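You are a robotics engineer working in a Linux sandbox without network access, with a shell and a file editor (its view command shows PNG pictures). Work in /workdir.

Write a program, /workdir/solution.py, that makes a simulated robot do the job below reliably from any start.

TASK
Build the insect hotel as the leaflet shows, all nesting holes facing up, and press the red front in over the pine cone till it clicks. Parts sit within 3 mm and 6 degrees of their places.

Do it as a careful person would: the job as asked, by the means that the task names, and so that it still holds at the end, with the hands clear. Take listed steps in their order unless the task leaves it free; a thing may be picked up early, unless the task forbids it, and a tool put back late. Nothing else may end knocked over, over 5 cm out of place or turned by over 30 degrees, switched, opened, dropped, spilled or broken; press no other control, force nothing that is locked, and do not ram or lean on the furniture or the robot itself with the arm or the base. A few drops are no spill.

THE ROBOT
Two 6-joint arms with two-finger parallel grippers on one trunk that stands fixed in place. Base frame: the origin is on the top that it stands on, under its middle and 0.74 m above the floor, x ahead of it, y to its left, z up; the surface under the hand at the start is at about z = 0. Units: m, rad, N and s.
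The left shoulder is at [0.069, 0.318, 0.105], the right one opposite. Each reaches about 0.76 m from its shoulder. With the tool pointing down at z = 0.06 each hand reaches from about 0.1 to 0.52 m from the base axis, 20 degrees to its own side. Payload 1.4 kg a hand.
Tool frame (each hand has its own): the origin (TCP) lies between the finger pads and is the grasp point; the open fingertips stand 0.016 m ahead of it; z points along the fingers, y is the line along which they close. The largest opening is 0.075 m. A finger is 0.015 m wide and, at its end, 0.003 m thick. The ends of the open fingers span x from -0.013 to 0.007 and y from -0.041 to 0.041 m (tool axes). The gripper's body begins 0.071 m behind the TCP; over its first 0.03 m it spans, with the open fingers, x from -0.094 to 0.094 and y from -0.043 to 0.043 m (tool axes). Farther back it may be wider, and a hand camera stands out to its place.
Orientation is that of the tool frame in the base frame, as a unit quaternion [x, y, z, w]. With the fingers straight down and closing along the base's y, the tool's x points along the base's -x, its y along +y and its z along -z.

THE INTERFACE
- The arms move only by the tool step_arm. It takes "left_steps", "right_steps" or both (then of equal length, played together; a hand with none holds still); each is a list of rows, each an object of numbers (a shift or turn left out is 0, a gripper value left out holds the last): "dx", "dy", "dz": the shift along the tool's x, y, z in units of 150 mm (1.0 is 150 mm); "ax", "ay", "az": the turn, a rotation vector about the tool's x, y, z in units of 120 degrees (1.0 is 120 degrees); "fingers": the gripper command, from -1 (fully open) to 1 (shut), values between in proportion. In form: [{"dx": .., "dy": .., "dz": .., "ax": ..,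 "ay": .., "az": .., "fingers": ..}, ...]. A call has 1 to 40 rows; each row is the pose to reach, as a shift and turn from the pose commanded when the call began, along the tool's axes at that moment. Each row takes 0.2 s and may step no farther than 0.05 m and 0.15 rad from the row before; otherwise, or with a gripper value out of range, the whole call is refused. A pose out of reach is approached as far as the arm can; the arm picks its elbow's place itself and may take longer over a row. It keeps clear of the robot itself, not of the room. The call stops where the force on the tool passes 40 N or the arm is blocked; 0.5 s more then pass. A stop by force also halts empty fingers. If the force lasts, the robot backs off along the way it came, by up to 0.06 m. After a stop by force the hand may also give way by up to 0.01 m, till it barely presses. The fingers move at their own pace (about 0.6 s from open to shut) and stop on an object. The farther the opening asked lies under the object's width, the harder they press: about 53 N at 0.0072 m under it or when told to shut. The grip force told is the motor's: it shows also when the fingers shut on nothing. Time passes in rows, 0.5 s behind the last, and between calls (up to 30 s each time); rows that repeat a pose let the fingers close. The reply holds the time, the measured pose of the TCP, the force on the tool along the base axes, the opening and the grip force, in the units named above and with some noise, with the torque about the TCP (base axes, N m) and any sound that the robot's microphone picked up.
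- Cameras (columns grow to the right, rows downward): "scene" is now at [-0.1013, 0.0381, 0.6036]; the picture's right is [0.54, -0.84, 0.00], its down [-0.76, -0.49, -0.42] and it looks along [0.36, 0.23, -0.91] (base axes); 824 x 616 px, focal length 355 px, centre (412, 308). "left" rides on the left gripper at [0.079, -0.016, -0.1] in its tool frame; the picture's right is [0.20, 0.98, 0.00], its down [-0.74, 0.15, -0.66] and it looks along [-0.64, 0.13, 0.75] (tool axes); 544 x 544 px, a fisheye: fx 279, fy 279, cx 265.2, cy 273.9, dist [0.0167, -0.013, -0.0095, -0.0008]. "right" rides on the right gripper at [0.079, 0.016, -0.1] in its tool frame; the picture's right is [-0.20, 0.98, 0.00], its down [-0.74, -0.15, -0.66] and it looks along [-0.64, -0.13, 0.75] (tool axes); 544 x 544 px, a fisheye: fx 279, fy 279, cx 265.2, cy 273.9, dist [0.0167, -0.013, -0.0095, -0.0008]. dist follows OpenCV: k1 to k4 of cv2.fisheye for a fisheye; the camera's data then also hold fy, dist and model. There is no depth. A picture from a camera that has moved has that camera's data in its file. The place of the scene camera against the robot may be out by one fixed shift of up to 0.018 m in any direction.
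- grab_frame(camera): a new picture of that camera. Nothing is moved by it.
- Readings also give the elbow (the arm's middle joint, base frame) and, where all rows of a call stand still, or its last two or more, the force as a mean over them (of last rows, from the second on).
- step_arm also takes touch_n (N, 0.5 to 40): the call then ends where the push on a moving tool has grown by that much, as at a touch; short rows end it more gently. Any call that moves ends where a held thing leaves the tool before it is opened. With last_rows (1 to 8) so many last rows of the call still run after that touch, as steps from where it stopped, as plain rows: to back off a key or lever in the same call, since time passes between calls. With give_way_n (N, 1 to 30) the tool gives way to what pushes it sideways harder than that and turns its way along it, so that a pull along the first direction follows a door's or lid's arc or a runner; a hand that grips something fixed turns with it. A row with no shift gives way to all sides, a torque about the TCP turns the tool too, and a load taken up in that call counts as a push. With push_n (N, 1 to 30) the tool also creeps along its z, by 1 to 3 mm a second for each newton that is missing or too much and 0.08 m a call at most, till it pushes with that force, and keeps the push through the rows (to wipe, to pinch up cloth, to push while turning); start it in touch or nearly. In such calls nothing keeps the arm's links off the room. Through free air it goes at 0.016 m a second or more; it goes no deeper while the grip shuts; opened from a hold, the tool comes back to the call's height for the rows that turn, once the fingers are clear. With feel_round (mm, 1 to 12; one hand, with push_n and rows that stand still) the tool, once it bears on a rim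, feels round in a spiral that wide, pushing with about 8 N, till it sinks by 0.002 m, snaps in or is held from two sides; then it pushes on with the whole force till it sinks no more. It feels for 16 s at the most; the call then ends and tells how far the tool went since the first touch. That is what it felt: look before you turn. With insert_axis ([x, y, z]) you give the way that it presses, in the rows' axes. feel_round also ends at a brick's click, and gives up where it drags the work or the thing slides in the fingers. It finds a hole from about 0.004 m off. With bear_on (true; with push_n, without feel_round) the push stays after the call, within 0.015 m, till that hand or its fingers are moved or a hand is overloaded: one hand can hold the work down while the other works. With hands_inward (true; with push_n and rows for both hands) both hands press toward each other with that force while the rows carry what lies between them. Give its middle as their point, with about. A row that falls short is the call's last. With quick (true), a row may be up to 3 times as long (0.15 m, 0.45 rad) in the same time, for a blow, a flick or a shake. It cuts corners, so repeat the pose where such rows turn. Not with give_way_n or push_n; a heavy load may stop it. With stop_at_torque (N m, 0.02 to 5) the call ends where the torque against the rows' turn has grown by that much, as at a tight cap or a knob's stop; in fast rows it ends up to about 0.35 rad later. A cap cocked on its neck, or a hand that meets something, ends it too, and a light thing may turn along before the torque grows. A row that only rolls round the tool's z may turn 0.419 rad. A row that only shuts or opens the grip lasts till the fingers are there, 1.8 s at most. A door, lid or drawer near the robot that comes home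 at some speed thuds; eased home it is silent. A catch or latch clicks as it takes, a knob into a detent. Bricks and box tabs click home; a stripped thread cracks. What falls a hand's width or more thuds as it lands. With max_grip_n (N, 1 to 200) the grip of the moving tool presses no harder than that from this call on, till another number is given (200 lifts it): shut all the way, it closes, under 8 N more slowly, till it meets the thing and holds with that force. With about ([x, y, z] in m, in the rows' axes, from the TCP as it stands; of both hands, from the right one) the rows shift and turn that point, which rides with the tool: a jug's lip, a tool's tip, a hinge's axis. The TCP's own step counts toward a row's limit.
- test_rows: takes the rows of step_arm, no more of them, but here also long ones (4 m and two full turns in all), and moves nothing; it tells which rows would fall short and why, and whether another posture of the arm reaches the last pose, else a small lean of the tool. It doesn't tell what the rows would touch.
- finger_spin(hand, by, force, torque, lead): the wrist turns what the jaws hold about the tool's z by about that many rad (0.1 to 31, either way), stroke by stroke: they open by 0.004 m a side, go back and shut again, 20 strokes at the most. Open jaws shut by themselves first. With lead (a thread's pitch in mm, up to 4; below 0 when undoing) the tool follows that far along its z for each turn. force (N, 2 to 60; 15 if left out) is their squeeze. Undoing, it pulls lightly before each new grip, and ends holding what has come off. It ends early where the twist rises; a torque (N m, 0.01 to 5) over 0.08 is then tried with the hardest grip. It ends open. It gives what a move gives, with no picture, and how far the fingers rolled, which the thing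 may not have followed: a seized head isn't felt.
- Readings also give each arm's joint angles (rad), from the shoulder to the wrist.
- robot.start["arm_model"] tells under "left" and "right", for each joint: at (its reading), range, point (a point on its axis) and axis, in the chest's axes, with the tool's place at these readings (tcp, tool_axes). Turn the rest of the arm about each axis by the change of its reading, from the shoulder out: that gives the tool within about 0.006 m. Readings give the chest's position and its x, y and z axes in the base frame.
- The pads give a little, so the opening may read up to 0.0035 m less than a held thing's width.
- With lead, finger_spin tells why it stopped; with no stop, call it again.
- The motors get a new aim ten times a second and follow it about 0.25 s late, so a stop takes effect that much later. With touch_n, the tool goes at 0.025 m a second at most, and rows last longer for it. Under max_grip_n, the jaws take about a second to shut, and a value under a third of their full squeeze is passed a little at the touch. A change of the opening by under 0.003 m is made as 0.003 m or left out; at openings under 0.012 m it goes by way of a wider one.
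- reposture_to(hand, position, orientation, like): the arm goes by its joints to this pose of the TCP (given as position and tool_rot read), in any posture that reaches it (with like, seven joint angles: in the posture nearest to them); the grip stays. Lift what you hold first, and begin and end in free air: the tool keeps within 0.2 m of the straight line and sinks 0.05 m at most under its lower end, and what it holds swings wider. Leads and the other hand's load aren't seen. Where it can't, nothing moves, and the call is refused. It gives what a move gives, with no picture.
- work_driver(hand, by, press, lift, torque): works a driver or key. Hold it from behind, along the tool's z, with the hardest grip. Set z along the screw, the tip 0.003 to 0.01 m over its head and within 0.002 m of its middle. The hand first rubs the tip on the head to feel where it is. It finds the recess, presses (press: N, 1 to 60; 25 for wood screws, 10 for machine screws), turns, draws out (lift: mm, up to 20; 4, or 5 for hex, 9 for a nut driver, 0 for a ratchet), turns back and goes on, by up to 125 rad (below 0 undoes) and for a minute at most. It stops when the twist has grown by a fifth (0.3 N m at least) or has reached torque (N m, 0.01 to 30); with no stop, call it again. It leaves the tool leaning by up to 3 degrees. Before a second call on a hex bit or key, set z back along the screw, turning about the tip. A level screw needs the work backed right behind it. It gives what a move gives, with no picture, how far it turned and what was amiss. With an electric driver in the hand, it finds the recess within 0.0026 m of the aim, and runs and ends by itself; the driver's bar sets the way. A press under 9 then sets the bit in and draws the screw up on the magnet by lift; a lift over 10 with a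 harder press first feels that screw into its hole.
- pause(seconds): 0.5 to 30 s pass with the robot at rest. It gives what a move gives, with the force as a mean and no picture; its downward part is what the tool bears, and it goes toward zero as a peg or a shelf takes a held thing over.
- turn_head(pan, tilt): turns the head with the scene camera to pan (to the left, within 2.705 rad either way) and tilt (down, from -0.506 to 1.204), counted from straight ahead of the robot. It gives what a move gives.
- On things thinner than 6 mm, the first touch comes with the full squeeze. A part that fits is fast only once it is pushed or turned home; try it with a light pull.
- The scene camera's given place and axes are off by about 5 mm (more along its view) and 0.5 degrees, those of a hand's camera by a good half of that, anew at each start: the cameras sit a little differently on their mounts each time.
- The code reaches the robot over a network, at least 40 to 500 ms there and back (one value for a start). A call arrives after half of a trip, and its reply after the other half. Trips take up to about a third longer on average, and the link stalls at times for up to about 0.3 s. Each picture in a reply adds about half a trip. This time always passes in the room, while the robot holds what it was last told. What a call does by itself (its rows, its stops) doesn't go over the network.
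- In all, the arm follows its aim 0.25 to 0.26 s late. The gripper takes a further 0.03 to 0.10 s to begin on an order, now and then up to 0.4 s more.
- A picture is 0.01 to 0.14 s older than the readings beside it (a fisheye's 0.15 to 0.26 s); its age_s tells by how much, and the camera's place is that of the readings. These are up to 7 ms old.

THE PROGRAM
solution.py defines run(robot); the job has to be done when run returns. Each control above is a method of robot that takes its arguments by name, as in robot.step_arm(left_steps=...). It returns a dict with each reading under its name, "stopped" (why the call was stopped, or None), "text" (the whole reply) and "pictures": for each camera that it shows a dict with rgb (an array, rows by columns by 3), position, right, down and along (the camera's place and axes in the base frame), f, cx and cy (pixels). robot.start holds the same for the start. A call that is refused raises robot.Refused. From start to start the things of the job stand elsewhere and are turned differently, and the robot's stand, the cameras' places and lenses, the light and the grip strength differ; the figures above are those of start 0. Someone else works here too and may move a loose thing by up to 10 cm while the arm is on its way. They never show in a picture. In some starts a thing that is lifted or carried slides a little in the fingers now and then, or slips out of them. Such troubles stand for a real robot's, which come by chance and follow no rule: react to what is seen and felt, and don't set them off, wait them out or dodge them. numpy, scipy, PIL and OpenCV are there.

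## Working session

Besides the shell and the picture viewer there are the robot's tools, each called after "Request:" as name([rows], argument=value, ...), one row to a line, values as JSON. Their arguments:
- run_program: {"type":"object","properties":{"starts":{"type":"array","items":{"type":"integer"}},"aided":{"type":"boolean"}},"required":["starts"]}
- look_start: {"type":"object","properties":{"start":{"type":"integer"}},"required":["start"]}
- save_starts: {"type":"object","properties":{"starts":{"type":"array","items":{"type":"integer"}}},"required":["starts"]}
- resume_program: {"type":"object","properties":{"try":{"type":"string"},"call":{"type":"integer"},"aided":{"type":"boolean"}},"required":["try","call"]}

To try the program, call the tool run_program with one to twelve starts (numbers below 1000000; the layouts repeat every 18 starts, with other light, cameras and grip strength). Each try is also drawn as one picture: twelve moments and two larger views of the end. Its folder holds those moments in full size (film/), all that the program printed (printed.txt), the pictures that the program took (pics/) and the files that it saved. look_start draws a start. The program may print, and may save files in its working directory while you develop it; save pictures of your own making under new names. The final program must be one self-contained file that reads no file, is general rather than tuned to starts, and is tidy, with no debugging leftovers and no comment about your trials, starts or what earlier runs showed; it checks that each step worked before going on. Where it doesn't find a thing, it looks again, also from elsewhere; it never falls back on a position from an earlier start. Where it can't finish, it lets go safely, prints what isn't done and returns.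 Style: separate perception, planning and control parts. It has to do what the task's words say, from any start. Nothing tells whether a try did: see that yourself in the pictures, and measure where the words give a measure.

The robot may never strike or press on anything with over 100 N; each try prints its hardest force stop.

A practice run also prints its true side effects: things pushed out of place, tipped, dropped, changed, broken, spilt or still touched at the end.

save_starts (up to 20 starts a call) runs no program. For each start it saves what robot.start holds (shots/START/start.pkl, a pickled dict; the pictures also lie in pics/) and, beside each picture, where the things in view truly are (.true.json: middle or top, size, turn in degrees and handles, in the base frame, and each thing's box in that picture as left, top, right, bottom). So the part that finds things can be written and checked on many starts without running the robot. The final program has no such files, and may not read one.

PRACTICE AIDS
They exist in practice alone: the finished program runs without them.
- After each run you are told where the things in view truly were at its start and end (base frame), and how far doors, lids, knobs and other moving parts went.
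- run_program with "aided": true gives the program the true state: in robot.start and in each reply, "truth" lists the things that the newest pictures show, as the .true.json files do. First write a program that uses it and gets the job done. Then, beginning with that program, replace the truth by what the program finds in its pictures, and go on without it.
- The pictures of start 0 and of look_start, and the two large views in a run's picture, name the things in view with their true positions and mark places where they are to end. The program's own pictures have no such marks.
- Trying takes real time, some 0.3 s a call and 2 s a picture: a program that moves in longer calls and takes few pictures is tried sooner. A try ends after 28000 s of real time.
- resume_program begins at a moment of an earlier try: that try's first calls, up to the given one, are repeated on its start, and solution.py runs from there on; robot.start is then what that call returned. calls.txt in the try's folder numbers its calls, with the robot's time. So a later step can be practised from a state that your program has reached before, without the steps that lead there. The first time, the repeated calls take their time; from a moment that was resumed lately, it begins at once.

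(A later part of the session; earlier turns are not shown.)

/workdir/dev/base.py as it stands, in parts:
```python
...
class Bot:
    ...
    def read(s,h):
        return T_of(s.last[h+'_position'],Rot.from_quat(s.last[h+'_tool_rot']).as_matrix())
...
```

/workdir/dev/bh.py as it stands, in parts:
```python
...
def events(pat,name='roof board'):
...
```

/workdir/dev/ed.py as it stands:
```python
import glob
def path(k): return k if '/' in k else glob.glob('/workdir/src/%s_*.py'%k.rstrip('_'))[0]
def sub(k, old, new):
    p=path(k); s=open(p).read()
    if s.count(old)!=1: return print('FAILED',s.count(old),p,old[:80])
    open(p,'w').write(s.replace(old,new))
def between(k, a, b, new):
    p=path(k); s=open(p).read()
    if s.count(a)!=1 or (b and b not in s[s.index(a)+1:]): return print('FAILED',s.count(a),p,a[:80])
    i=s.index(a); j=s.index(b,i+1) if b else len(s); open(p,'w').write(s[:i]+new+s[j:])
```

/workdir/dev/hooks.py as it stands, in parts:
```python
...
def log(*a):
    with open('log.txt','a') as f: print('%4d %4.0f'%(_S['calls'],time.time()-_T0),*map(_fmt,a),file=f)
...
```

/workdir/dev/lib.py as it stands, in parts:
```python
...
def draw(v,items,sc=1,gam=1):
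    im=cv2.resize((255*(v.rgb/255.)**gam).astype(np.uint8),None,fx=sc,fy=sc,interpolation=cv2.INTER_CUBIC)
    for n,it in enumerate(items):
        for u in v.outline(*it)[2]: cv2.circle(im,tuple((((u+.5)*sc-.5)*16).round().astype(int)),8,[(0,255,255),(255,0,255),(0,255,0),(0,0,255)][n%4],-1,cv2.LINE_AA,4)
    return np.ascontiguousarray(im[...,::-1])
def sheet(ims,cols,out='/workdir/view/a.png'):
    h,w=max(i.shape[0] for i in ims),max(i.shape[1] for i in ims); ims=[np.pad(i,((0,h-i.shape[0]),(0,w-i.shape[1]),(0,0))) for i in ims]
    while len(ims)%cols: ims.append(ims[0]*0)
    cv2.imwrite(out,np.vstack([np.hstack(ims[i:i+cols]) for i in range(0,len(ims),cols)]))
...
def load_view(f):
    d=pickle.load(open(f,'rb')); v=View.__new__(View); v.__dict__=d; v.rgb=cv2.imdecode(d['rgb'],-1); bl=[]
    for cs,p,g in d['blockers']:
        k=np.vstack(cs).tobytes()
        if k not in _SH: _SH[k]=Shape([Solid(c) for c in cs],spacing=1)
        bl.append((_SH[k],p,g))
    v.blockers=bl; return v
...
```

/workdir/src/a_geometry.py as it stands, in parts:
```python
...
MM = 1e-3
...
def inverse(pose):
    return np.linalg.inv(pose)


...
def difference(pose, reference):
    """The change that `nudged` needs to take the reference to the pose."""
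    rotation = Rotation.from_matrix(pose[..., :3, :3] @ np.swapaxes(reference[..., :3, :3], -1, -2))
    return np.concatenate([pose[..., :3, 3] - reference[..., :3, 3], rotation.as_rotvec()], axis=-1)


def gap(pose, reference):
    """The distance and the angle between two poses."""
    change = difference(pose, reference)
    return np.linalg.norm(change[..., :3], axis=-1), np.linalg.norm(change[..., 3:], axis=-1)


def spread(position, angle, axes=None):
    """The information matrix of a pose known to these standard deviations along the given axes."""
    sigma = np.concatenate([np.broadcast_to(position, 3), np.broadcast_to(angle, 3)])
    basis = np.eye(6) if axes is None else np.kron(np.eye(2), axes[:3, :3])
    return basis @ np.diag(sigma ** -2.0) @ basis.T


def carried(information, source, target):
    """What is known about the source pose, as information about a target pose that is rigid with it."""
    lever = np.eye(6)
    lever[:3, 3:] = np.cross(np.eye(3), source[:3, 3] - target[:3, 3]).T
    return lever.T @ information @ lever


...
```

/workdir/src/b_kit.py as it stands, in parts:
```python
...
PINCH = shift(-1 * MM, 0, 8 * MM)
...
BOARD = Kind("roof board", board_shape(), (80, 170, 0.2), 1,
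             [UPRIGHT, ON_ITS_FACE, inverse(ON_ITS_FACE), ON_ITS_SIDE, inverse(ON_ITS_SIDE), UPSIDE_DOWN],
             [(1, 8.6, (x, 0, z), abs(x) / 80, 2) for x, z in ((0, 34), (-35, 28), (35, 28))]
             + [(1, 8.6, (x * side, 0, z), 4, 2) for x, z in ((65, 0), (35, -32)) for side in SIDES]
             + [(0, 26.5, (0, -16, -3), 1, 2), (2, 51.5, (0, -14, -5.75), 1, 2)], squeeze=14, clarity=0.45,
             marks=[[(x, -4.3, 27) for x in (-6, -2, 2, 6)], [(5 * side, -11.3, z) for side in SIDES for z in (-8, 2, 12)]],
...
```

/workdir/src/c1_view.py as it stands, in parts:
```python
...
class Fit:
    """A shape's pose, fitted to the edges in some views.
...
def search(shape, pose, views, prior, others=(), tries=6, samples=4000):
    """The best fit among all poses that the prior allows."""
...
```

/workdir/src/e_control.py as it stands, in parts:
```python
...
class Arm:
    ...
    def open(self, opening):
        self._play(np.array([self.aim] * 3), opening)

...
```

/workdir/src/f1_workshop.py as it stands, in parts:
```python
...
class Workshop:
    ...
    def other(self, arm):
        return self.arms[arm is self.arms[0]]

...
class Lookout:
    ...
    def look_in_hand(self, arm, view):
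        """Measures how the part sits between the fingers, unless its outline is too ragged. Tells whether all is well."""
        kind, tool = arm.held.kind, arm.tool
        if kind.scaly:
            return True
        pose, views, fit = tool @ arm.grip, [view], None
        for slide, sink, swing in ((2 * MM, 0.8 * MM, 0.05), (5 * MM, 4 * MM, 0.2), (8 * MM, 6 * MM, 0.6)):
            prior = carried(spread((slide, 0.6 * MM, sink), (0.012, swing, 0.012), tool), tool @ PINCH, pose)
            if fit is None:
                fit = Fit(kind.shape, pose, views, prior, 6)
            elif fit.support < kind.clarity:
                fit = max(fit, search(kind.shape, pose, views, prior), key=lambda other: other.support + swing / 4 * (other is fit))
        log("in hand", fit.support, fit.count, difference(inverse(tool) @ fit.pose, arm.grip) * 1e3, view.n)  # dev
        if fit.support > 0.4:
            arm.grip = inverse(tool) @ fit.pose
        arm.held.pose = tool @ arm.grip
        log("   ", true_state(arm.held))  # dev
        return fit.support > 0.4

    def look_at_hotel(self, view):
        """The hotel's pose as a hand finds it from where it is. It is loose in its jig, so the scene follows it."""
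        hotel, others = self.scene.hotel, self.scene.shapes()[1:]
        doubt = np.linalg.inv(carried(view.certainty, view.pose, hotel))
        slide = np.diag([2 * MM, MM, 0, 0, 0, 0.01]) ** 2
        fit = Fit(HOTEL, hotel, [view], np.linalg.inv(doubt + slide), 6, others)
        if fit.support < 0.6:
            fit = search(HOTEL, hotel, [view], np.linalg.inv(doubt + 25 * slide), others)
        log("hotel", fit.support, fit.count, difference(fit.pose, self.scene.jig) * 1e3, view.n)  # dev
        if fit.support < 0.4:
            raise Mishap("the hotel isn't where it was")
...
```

View /workdir/view/a.png

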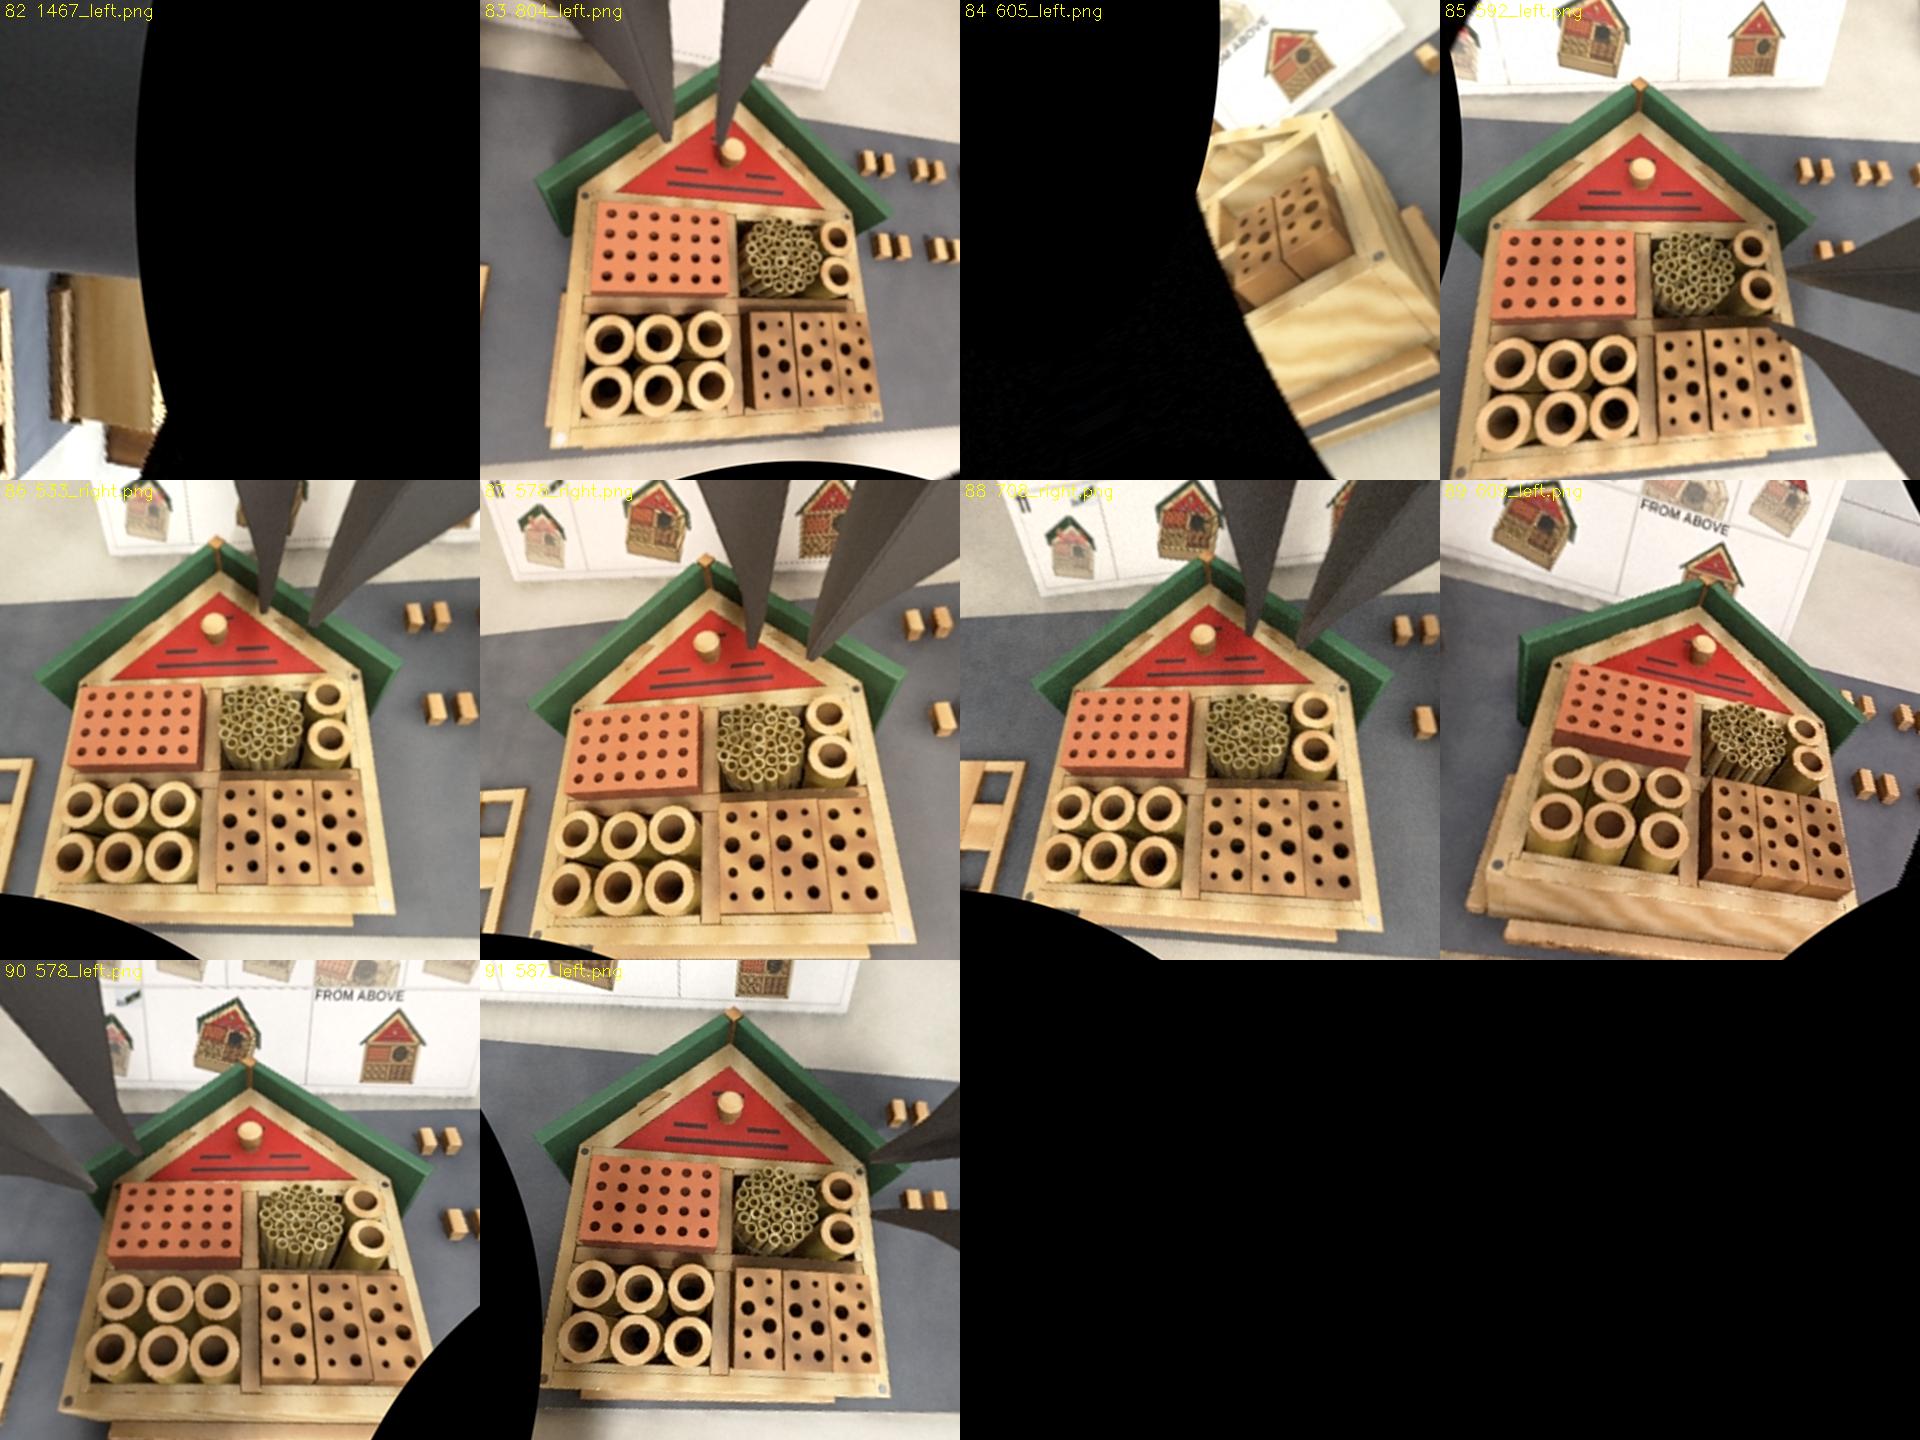

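```bash
cd /workdir; cat > dev/t10.py <<'EOF'
__name__='x'
exec(open('/workdir/dev/bh.py').read())
for pat in ('029_*','025_*'):
  for l in events(pat):
    if not l['seat'] or len(l['ev'])<2: continue
    for e in l['ev'][1:3]:
        v=load_view(e['f']); 
        mount=None
        L=open('/workdir/runs/%s/log.txt'%l['run']).read()
        print(l['run'][-10:],e['n'],[k for k in v.__dict__]); raise SystemExit
EOF
python dev/t10.py; cat dev/t9.py; cat src/c1_view.py
```

```text
29_start83 195 ['pose', 'rgb', 'focal', 'centre', 'fisheye', 'blockers', 'angles', 'certainty', 'in_hotel', 'white', 'n', 'cam', 'truth', 'call']
import sys
sys.argv=['x','none']
exec(open('/workdir/dev/t4.py').read())
for s,n,p in ((82,2,shift(-.04,.047,.054)),(82,2,shift(-.03,.042,.032)@ON_ITS_FACE),(82,4,shift(.03,-.042,.032)@ON_ITS_FACE),(82,8,shift(-.03,-.042,.032)@ON_ITS_FACE),(82,8,shift(.03,-.042,.0445)@turn(2,1.57)@ON_ITS_SIDE),(82,13,shift(0,0,.1)@ON_ITS_FACE),(82,4,shift(.09,0,.054)@turn(0,.4))):
    shop=shop_for(s,n); chain(shop,Thing(SEATS[n].kind,shop.scene.hotel@p),SEATS[n])


# =============================================================================
# Perception
# =============================================================================

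class View:
    """A picture with its lens, the camera's pose and the things known to stand in its way.

    A hand's view also keeps the arm's `angles`, the `certainty` of its pose and, once measured, its pose `in_hotel`.
    """

    def __init__(self, picture):
        axes = np.array([picture["right"], picture["down"], picture["along"]], float).T
        self.pose = make_pose(picture["position"], Rotation.from_matrix(axes).as_matrix())
        self.rgb = np.asarray(picture["rgb"], np.uint8)
        self.focal = np.array([picture["f"], picture.get("fy", picture["f"])], float)
        self.centre = np.array([picture["cx"], picture["cy"]], float)
        self.fisheye = np.array(picture["dist"], float) if picture.get("model") == "fisheye" else None
        self.blockers = []
        self.angles = self.certainty = self.in_hotel = None
        self.white = np.full(3, 180.0)

    @functools.lru_cache(maxsize=8)
    def channels(self):
        """Brightness and two colour differences."""
        red, green, blue = cv2.split(self.rgb.astype(np.float32))
        return cv2.merge([cv2.GaussianBlur(0.3 * red + 0.5 * green + 0.2 * blue, (0, 0), 0.6),
                          cv2.GaussianBlur(red - green, (0, 0), 0.9),
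                          cv2.GaussianBlur(0.5 * (red + green) - blue, (0, 0), 0.9)])

    @functools.lru_cache(maxsize=8)
    def smoothed(self):
        return cv2.GaussianBlur(self.rgb, (0, 0), 1.0)

    def colours(self, points):
        """Red, green and blue where the points show, with the table taken as white."""
        pixels = np.clip(self.project(points).round().astype(int), 0, np.array(self.rgb.shape[1::-1]) - 1)
        return self.smoothed()[pixels[..., 1], pixels[..., 0]] / self.white

    def tints(self, points):
        return tints_of(self.colours(points))

    def for_edges_of(self, kind):
        """The view in which to fit such a part: for a scaly one, one that shows its silhouette only."""
        if not kind.scaly:
            return self
        view = copy.copy(self)
        tints = tints_of(cv2.GaussianBlur(self.rgb / self.white, (0, 0), 1.5))
        mask = cv2.GaussianBlur(120.0 * has_colour(tints, kind.colour) + 120.0 * looks_scaly(tints), (0, 0), 2)
        view.rgb = np.dstack([mask.astype(np.uint8)] * 3)
        return view

    @property
    def eye(self):
        return self.pose[:3, 3]

    def project(self, points):
        local = (points - self.eye) @ self.pose[:3, :3]
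        if self.fisheye is None:
            return self.centre + self.focal * local[..., :2] / np.maximum(local[..., 2:], 1e-3)
        radius = np.maximum(np.hypot(local[..., 0], local[..., 1]), 1e-9)
        angle = np.minimum(np.arctan2(radius, local[..., 2]), 1.4)
        bent = angle * np.polyval([*self.fisheye[::-1], 1.0], angle ** 2)
        return self.centre + self.focal * local[..., :2] * (bent / radius)[..., None]

    def contains(self, pixels, border=4):
        size = np.array(self.rgb.shape[1::-1])
        inside = np.all((pixels >= border) & (pixels < size - 1 - border), axis=-1)
        if self.fisheye is not None:
            inside &= np.linalg.norm(pixels - self.centre, axis=-1) < 1.07 * self.focal[0] - border
        return inside

    def shows(self, points, others=()):
        """Which points lie in the picture and not behind a blocker or another (shape, pose)."""
        shown = self.contains(self.project(points))
        for shape, pose, grown in [*self.blockers, *((shape, pose, 0.7 * MM) for shape, pose in others)]:
            back = inverse(pose)
            eye = apply(back, self.eye)
            local = apply(back, points)
            near = shown & (np.linalg.norm(np.cross(eye, unit(local - eye)), axis=1) < shape.radius + grown)
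            if near.any():
                shown[near] = ~shape.hides(local[near], eye, grown)
        return shown

    def in_line_with(self, points, clouds):
        """Which of these points in the picture show within the outline of one of the clouds of points."""
        covered = np.zeros(self.rgb.shape[:2], np.uint8)
        for pixels in map(self.project, clouds):
            if self.contains(pixels).any():
                cv2.fillConvexPoly(covered, cv2.convexHull(pixels[self.contains(pixels)].astype(np.int32)), 1)
        columns, rows = self.project(points).astype(int).T
        return covered[rows, columns] > 0

    def outline(self, shape, pose, others=()):
        """The shape's visible edge samples: indices, points, pixels and normals in the picture."""
        chosen = shape.visible(apply(inverse(pose), self.eye))
        chosen = chosen[self.shows(apply(pose, shape.points[chosen]), others)]
        points = apply(pose, shape.points[chosen])
        pixels = self.project(points)
        along = self.project(points + 0.1 * MM * shape.tangents[chosen] @ pose[:3, :3].T) - pixels
        return chosen, points, pixels, unit(along)[:, ::-1] * [1, -1]

    def edge_strength(self, pixels, normals, reach):
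        """The contrast across each edge sample at whole pixel steps from -reach to reach."""
        steps = np.arange(-reach - 0.5, reach + 1)[None, :, None]
        line = pixels[:, None] + steps * normals[:, None]
        along = (normals[:, ::-1] * [1, -1])[:, None]
        profile = sum(sample(self.channels(), line + side * along) for side in (-1.5, 0, 1.5)) / 3
        return np.linalg.norm(np.diff(profile, axis=1), axis=2)

    @functools.lru_cache(maxsize=6)
    def edge_map(self, blur):
        """Where there are edges and how they run: their normals at the doubled angle, blurred."""
        dy, dx = np.gradient(self.channels(), axis=(0, 1))
        xx, yy, xy = (dx * dx).sum(axis=2), (dy * dy).sum(axis=2), (dx * dy).sum(axis=2)
        return cv2.GaussianBlur(np.dstack([xx - yy, 2 * xy]) / (xx + yy + 100.0)[..., None], (0, 0), blur)


def tints_of(colours):
    """Hue, saturation and value."""
    if not colours.size:
        return colours
    return cv2.cvtColor(colours.astype(np.float32).reshape(1, -1, 3), cv2.COLOR_RGB2HSV).reshape(colours.shape)


def has_colour(tints, colour):
    lowest, highest, palest = colour
    return ((tints[..., 0] - lowest) % 360 <= highest - lowest) & (tints[..., 1] >= palest) & (tints[..., 2] > 0.05)


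def looks_scaly(tints):
    """Tells the cone from the wood around it."""
    return has_colour(tints, SCALES_COLOUR) & (tints[..., 2] < 0.6)


def likeness(tints, kind):
    """One for the colour of such a part, zero for the grey of table and mat, and a share for what may be any part."""
    return np.where(looks_scaly(tints) if kind.scaly else has_colour(tints, kind.colour), 1.0, 0.4 * has_colour(tints, ANY_PART))


def sample(image, pixels):
    """The image's values at a two-dimensional array of pixels."""
    return cv2.remap(image, pixels.astype(np.float32), None, cv2.INTER_LINEAR, borderMode=cv2.BORDER_REPLICATE)


class EdgeMatches:
    """The edges that a picture shows near the outline of a shape."""

    FAINTEST = 2.0

    def __init__(self, view, shape, pose, reach, others=()):
        self.view = view
        self.chosen, points, self.pixels, self.normals = view.outline(shape, pose, others)
        self.local = shape.points[self.chosen]
        sight = apply(inverse(pose), view.eye) - self.local
        crease = np.sum(sight * shape.first[self.chosen], axis=1) * np.sum(sight * shape.second[self.chosen], axis=1) > 0
        self.worth = np.where(shape.on_hole[self.chosen], 0.05, np.where(crease, 0.35, 1.0))
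        if not len(points):
            return
        strength = view.edge_strength(self.pixels, self.normals, reach + 1)
        before, here, after = strength[:, :-2], strength[:, 1:-1], strength[:, 2:]
        peak = (here >= before) & (here > after) & (here > self.FAINTEST)
        fraction = 0.5 * (after - before) / np.maximum(2 * here - before - after, 1e-6)
        self.offsets = np.arange(-reach, reach + 1) + np.where(peak, fraction, 0.0)
        self.salience = peak * here ** 2 / (here ** 2 + 25.0) * np.sqrt(here / strength.max(axis=1, keepdims=True).clip(1e-6))
        moved = view.project(points[:, None] + 0.1 * MM * np.eye(3)) - self.pixels[:, None]
        self.pull = np.sum(moved * self.normals[:, None], axis=2) / (0.1 * MM)

    def residuals(self, pose, tolerance):
        """For each sample the way to its likeliest edge (pixels), that edge's weight, and the Jacobian."""
        points = apply(pose, self.local)
        moved = np.sum((self.view.project(points) - self.pixels) * self.normals, axis=1)
        gaps = self.offsets - moved[:, None]
        weights = self.salience / (1 + (gaps / tolerance) ** 2) ** 2
        best = np.arange(len(gaps)), weights.argmax(axis=1)
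        return gaps[best], weights[best], np.hstack([self.pull, np.cross(points - pose[:3, 3], self.pull)])


class Fit:
    """A shape's pose, fitted to the edges in some views.

    `prior` is the information that ties it to `expected`. `support` is the share of the outline
    that the pictures confirm, `count` the number of samples in view, `information` what they tell.
    """

    NOISE = 0.8

    def __init__(self, shape, pose, views, prior, reach=6, others=(), expected=None):
        expected = pose if expected is None else expected
        self.pose, self.support, self.count, self.information = pose, 0.0, 0, np.zeros((6, 6))
        for reach in [step for step in (24, 12, 6, 3) if step <= reach] + [2]:
            matches = [EdgeMatches(view, shape, self.pose, reach, others) for view in views]
            matches = [match for match in matches if len(match.chosen)]
            if not matches:
                self.support, self.count = 0.0, 0
                return
            for tolerance in reach * np.array([0.8, 0.6, 0.45, 0.45]):
                gaps, weights, jacobian = self._stack(matches, tolerance)
                weighted = jacobian.T * weights / (self.NOISE * max(1.0, reach / 3)) ** 2
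                self.information = weighted @ jacobian
                pull = weighted @ gaps - prior @ difference(self.pose, expected)
                self.pose = nudged(self.pose, np.linalg.solve(self.information + prior, pull))
        weights = self._stack(matches, 1.8)[1]
        self.support, self.count = np.average(weights, weights=np.concatenate([m.worth for m in matches])), len(weights)

    def _stack(self, matches, tolerance):
        return [np.concatenate(column) for column in zip(*(m.residuals(self.pose, tolerance) for m in matches))]


def edge_score(view, shape, poses, blur, others=()):
    """How well the picture's edges run along the shape's outline, for a stack of similar poses."""
    chosen, _, _, normals = view.outline(shape, poses[0], others)
    stride = 1 + len(chosen) // 150
    chosen, normals = chosen[::stride], normals[::stride]
    if len(chosen) < 8:
        return np.zeros(len(poses))
    points = shape.points[chosen] @ poses[:, :3, :3].transpose(0, 2, 1) + poses[:, None, :3, 3]
    doubled = np.stack([normals[:, 0] ** 2 - normals[:, 1] ** 2, 2 * normals[:, 0] * normals[:, 1]], axis=1)
    return np.sum(sample(view.edge_map(blur), view.project(points)) * doubled, axis=2).mean(axis=1)


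def search(shape, pose, views, prior, others=(), tries=6, samples=4000):
    """The best fit among all poses that the prior allows."""
    changes = np.random.default_rng(0).multivariate_normal(np.zeros(6), np.linalg.inv(prior), samples)
    changes[0] = 0
    poses = nudged(pose, changes)
    scores = sum(edge_score(view, shape, poses, 4.0, others) for view in views)
    fits = [Fit(shape, start, views, prior, 12, others, pose) for start in poses[np.argsort(-scores)[:tries]]]
    return max(fits, key=lambda fit: fit.support)
```

```bash
cd /workdir; grep -l "events(" dev/*.py; cat $(grep -l "events(" dev/*.py | grep -v -e bh.py -e t10 | head -2); cat src/c2_calibration.py; sed -n 1,70p src/e_control.py
```

```text
dev/bh.py
dev/t1.py
dev/t10.py
exec(open('/workdir/dev/bh.py').read().split("if __name__")[0])
LE=[l for l in events('02[02]_*') if l['seat'] and len(l['ev'])>1]
for l in LE:
    for e in l['ev'][:2]:
        e['v']=v=load_view(e['f']); e['tool']=[b[1] for b in v.blockers if abs(b[2]-1.5*MM)<1e-6][0]
def fit(e,g,P):
    tool=e['tool']; pose=tool@g
    f=Fit(BOARD.shape,pose,[e['v']],carried(spread(np.array(P[:3])*MM,P[3:],tool),tool@PINCH,pose),6)
    return inverse(tool)@f.pose,f.support
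key=np.array([0,-11,-31.5])*MM
def kd(g,g0): return (apply(inverse(g0)@g,key)-key)*1e3

for P1,P2 in [((2,.7,1.6,.02,.05,.02),)*2,((2,.5,.8,.008,.05,.008),)*2,((1,.35,.5,.005,.03,.005),)*2,((1.5,.7,.5,.02,.05,.02),)*2,((1,.7,.4,.02,.03,.02),(2,.15,1.2,.002,.05,.002))]:
    R=[];S=[]
    for l in LE:
        a,e=l['ev'][:2]; g0=a['before']; g1,s1=fit(a,g0,P1); g,s=fit(e,g1,P2); R.append([*kd(g,g0),s,kd(g1,g0)[2]])
        g,s=fit(e,g1@shift(z=5*MM),P2); S.append([*kd(g,g0),s])
    R,S=np.array(R),np.array(S)
    print(P1,P2,'\n  z1',np.sort(R[:,4]).round(1)[[0,1,3,22,-3,-2,-1]],'z',np.sort(R[:,2]).round(1)[[0,1,2,3,5,8,22,-3,-2,-1]],'x',np.sort(R[:,0]).round(1)[[0,1,2,22,-3,-2,-1]],'supp',np.sort(R[:,3]).round(2)[[0,1,5,22]],'\n  slid z',np.sort(S[:,2]).round(1)[[0,1,5,11,22,33,-3,-1]],'supp',np.sort(S[:,3]).round(2)[[0,1,5,22]])


class Calibration:
    """Where an arm's tool and camera truly are for given joint readings, learnt from views of known shapes.

    Each link may be out by a small shift and turn, and the joints bend under the arm's weight.
    """

    MASSES = np.array([1.24, 0.85, 0.85, 0.6])
    UNEXPLAINED = np.diag([0.3 * MM] * 3 + [0.0015] * 3) ** 2

    def __init__(self, kinematics, mount):
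        self.kinematics, self.mount = kinematics, mount
        links = np.tile([2 * MM] * 3 + [0.01] * 3, (7, 1))
        links[0, :3] = 12 * MM, 12 * MM, 4 * MM
        for joint, (axis, _) in enumerate(Kinematics.AXES):
            links[joint, 3 + axis] = 0.015 if joint < 3 else 0.035
        self.prior = np.diag(np.concatenate([links.ravel(), [1e-4, 0.003, 0.003, 0.015, 0.015, 1e-4]]) ** -2.0)
        self.information = self.prior
        self.errors = np.zeros(48)
        self.links = kinematics.links
        self.sightings = []

    def _weight_torques(self, angles):
        frames = self.kinematics.frames(angles)
        joints = frames[..., :3, 3]
        centres = np.stack([joints[..., pair, :].mean(axis=-2) for pair in ([1, 2], [2, 3], [4, 5], [5, 6])], axis=-2)
        borne = self.MASSES * (np.arange(4) >= np.array([0, 0, 1, 2, 3, 4])[:, None])
        levers = borne @ centres - borne.sum(axis=1, keepdims=True) * joints[..., :6, :]
        return np.sum(np.cross(levers, [0, 0, -9.81]) * self.kinematics.axes(frames), axis=-1)

    def frames(self, angles):
        return self.kinematics.frames(angles + self.errors[42:] * self._weight_torques(angles), self.links)

    def tool(self, angles):
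        return self.frames(angles)[..., -1, :, :]

    def camera(self, angles):
        return self.tool(angles) @ self.mount

    def angles(self, tool, rounds=4):
        """The readings at which the tool truly has this pose, or each of a stack; NaN if there are none."""
        ideal = angles = self.kinematics.angles(tool)
        for _ in range(rounds):
            angles = angles + ideal - self.kinematics.angles(self.tool(angles))
        return angles

    def _jacobian(self, angles):
        """How the camera's pose changes with each of the errors."""
        frames = self.frames(angles)
        levers = (frames[-1] @ self.mount)[:3, 3] - frames[:, :3, 3]
        columns = []
        for frame, lever in zip(frames, levers):
            axes = frame[:3, :3].T
            columns += [np.hstack([axes, 0 * axes]), np.hstack([np.cross(axes, lever), axes])]
        axes = self.kinematics.axes(frames) * self._weight_torques(angles)[:, None]
        return np.vstack(columns + [np.hstack([np.cross(axes, levers[:6]), axes])]).T

    def certainty(self, angles):
        """The information about the camera's pose at these readings."""
        jacobian = self._jacobian(angles)
        return np.linalg.inv(jacobian @ np.linalg.solve(self.information, jacobian.T) + 9 * self.UNEXPLAINED)

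    def learn(self, angles, camera, information):
        """Takes in one measured pose of the camera."""
        self.sightings.append((angles, camera, information @ np.linalg.inv(np.eye(6) + self.UNEXPLAINED @ information)))
        self.solve()

    def solve(self):
        for _ in range(3 if len(self.sightings) < 10 else 1):
            self.information, pull = self.prior.copy(), -self.prior @ self.errors
            for angles, camera, weight in self.sightings:
                miss, jacobian = difference(camera, self.camera(angles)), self._jacobian(angles)
                if len(self.sightings) > 6:
                    weight = weight / max(1.0, np.sqrt(miss @ weight @ miss / 16))
                self.information += jacobian.T @ weight @ jacobian
                pull += jacobian.T @ weight @ miss
            self.errors = self.errors + np.linalg.solve(self.information, pull)
            self.links = self.kinematics.links @ nudged(np.eye(4), self.errors[:42].reshape(7, 6))


# =============================================================================
# Control
# =============================================================================

class Arm:
    """One arm: its readings, its moves and what it holds (`held`, at the pose `grip` in the tool's axes).

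    `setbacks` are tool poses at which something went wrong for it.
    """

    STIFFNESS = np.array([80.0, 80.0, 80.0, 10.0, 10.0, 10.0])
    FRICTION = np.array([3.0, 4.5, 4.0, 4.0, 4.5, 4.0]) / 1000

    def __init__(self, robot, hand):
        self.robot, self.hand, self.reply = robot, hand, robot.start
        self.kinematics = Kinematics(hand, robot.start)
        self.model = Calibration(self.kinematics, inverse(self.reading) @ View(self.picture()).pose)
        self.rest = np.array([1.3 if hand == "left" else -1.3, -0.1, 0, -0.15, 0, 0])
        self.aim, self.aim_is_known = self.angles, False
        self.trim, self.drag = np.zeros(6), np.zeros(6)
        self.held = self.grip = None
        self.span, self.sounds, self.setbacks = 0.0, "", []

    @property
    def reading(self):
        return make_pose(self.reply[self.hand + "_position"],
                         Rotation.from_quat(self.reply[self.hand + "_tool_rot"]).as_matrix())

    @property
    def angles(self):
        return self.kinematics.angles(self.reading)

    @property
    def tool(self):
        return self.model.tool(self.angles)

    @property
    def opening(self):
        return self.reply[self.hand + "_width"]

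    def has_heard_a_click(self):
        return "snap" in self.sounds or "click" in self.sounds

    def has_lost_its_load(self):
        if self.reply["stopped"]:
            self.reply = self.robot.pause(seconds=1.0)
        return self.opening < self.span - 4.5 * MM

    def picture(self):
        return self.robot.grab_frame(camera=self.hand)["pictures"][self.hand]

    def _play(self, postures, opening=None, **options):
        """Commands one posture a row. Tells whether the robot went through all of them."""
        postures = np.clip(postures, self.kinematics.limits[0] + 0.01, self.kinematics.limits[1] - 0.01)
        for first in range(0, len(postures), 40):
            part = postures[first:first + 40]
            changes = difference(inverse(self.kinematics.tool(self.aim)) @ self.kinematics.tool(part), np.eye(4))
            rows = [dict(zip(("dx", "dy", "dz", "ax", "ay", "az"), row))
                    for row in (changes / np.repeat([0.15, 120 * DEG], 3)).tolist()]
            if opening is not None:
                rows[0]["fingers"] = float(np.clip(1 - 2 * opening / FULL_OPENING, -1, 1))
            self.reply = self.robot.step_arm(**{self.hand + "_steps": rows}, **options)
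            self.aim = part[-1]
            self.sounds += str(self.reply.get("heard") or "")
            trace_call(self, len(rows))  # dev
            if self.reply["stopped"] or any("out of reach" in key for key in self.reply):
                self.aim, self.aim_is_known, self.drag = self.angles, False, np.zeros(6)
                return False
```

```bash
cd /workdir; cat > dev/t10.py <<'EOF'
exec(open('/workdir/dev/bh.py').read().split("if __name__")[0])
LE=[l for l in events('02[259]_*') if l['seat'] and len(l['ev'])>1]
def fit(e,g,P):
    tool=e['tool']; pose=tool@g
    f=Fit(BOARD.shape,pose,[e['v']],carried(spread(np.array(P[:3])*MM,P[3:],tool),tool@PINCH,pose),6)
    return inverse(tool)@f.pose,f.support,f.count
ims=[]
for l in LE:
    for e in l['ev'][:2]:
        e['v']=v=load_view(e['f']); e['tool']=[b[1] for b in v.blockers if abs(b[2]-1.5*MM)<1e-6][0]
    a,e=l['ev'][:2]; g1,s1,_=fit(a,a['before'],(2,.6,.8,.012,.05,.012)); o=[]
    for P in ((2,.6,.8,.012,.05,.012),(.5,.6,.3,.012,.008,.012),(.2,.4,.15,.008,.003,.008)):
        g,s,c=fit(e,g1,P); d=difference(g,g1)*1e3; o.append('%.2f %4.1f %4.1f %3.0f'%(s,d[0],d[2],d[4]))
        if P[0]==2: gf=g; big=abs(d[4])>14
    if big or float(o[0].split()[0])<.6:
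        print(l['run'][-10:],e['n'],c,'%.2f'%s1,' | '.join(o),[r[1].split()[-1] for r in l['res']][:3])
        if big: ims.append(draw(e['v'],[(BOARD.shape,e['tool']@g1),(BOARD.shape,e['tool']@gf)],1.2))
    for e in l['ev'][:2]: del e['v']
sheet(ims[:12],3)
EOF
python dev/t10.py
```

```text
22_start37 159 155 0.59 0.60  0.1 -0.0  19 | 0.60 -0.1 -0.1   7 | 0.58 -0.1 -0.0   1 ['36.8', '0.42', '0.42']
22_start50 173 152 0.76 0.53 -1.0  0.9  -8 | 0.63 -0.2  0.1  -0 | 0.63 -0.1  0.0  -0 ['46.3', '39.3', '37.9']
22_start50 198 152 0.81 0.47  1.7  1.5 -29 | 0.48  0.0 -0.0   4 | 0.48  0.0 -0.0   1 ['53.4', '52.1', '52.2']
22_start50 205 153 0.80 0.56 -1.1  1.0  -9 | 0.64 -0.2  0.1  -1 | 0.64 -0.1  0.0  -0 ['52.8', '52.4', '52.4']
22_start65 200 152 0.57 0.57 -0.3  0.7  -0 | 0.57  0.0  0.1   1 | 0.58 -0.0  0.0   0 ['54.1', '50.7', '51.9']
22_start65 207 152 0.61 0.54 -0.2  0.5   2 | 0.54 -0.2  0.1   1 | 0.53 -0.1  0.0  -0 ['50.3', '48.9', '48.3']
22_start65 231 152 0.52 0.53  0.1  0.2  21 | 0.47  0.3 -0.1   4 | 0.48  0.1 -0.0   1 ['50.1', '49.1', '49.0']
25_start72 147 114 0.67 0.52  1.5  0.9  81 | 0.51 -0.2  0.0   0 | 0.50 -0.1 -0.0  -0 ['52.4', '35.2', '7.1']
25_start74 144 151 0.69 0.55  0.1 -0.0   3 | 0.55  0.1 -0.0   2 | 0.55  0.0 -0.0   1 ['36.7', '1.22', '1.22']
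25_start75 126 157 0.54 0.57  0.6 -0.2   5 | 0.57  0.5 -0.1   5 | 0.56  0.3 -0.0   2 ['36.3', '0.29', '0.29']
25_start79 130 154 0.61 0.57  0.1  0.4   4 | 0.57  0.0  0.0   2 | 0.56 -0.0 -0.0   1 ['35.1', '0.82', '0.82']
25_start79 139 129 0.66 0.56 -0.2  0.4  12 | 0.56 -0.2  0.1   4 | 0.55 -0.1  0.0   0 ['36.2', '2.56', '2.56']
25_start81 135 159 0.55 0.67  0.8 -0.8  21 | 0.66  0.6 -0.5  14 | 0.60  0.2 -0.1   2 ['35.4', '0.48', '0.48']
29_start85 151 119 0.73 0.71  0.1  0.3  19 | 0.70 -0.1  0.0   5 | 0.68 -0.1 -0.0   1 ['36.2', '1.21', '1.21']
29_start87 139 173 0.65 0.76  0.7 -0.8  14 | 0.75  0.5 -0.5  11 | 0.71  0.1 -0.1   2 ['35.1', '0.21', '0.21']
29_start90 129 156 0.64 0.50 -0.1  0.3 -10 | 0.50 -0.1  0.1  -5 | 0.49 -0.1  0.0  -1 ['35.0', '1.03', '1.03']
29_start90 138 121 0.75 0.59  0.6  1.0  54 | 0.55 -0.2  0.1   1 | 0.55 -0.1 -0.0  -0 ['51.9', '51.3', '50.6']
```

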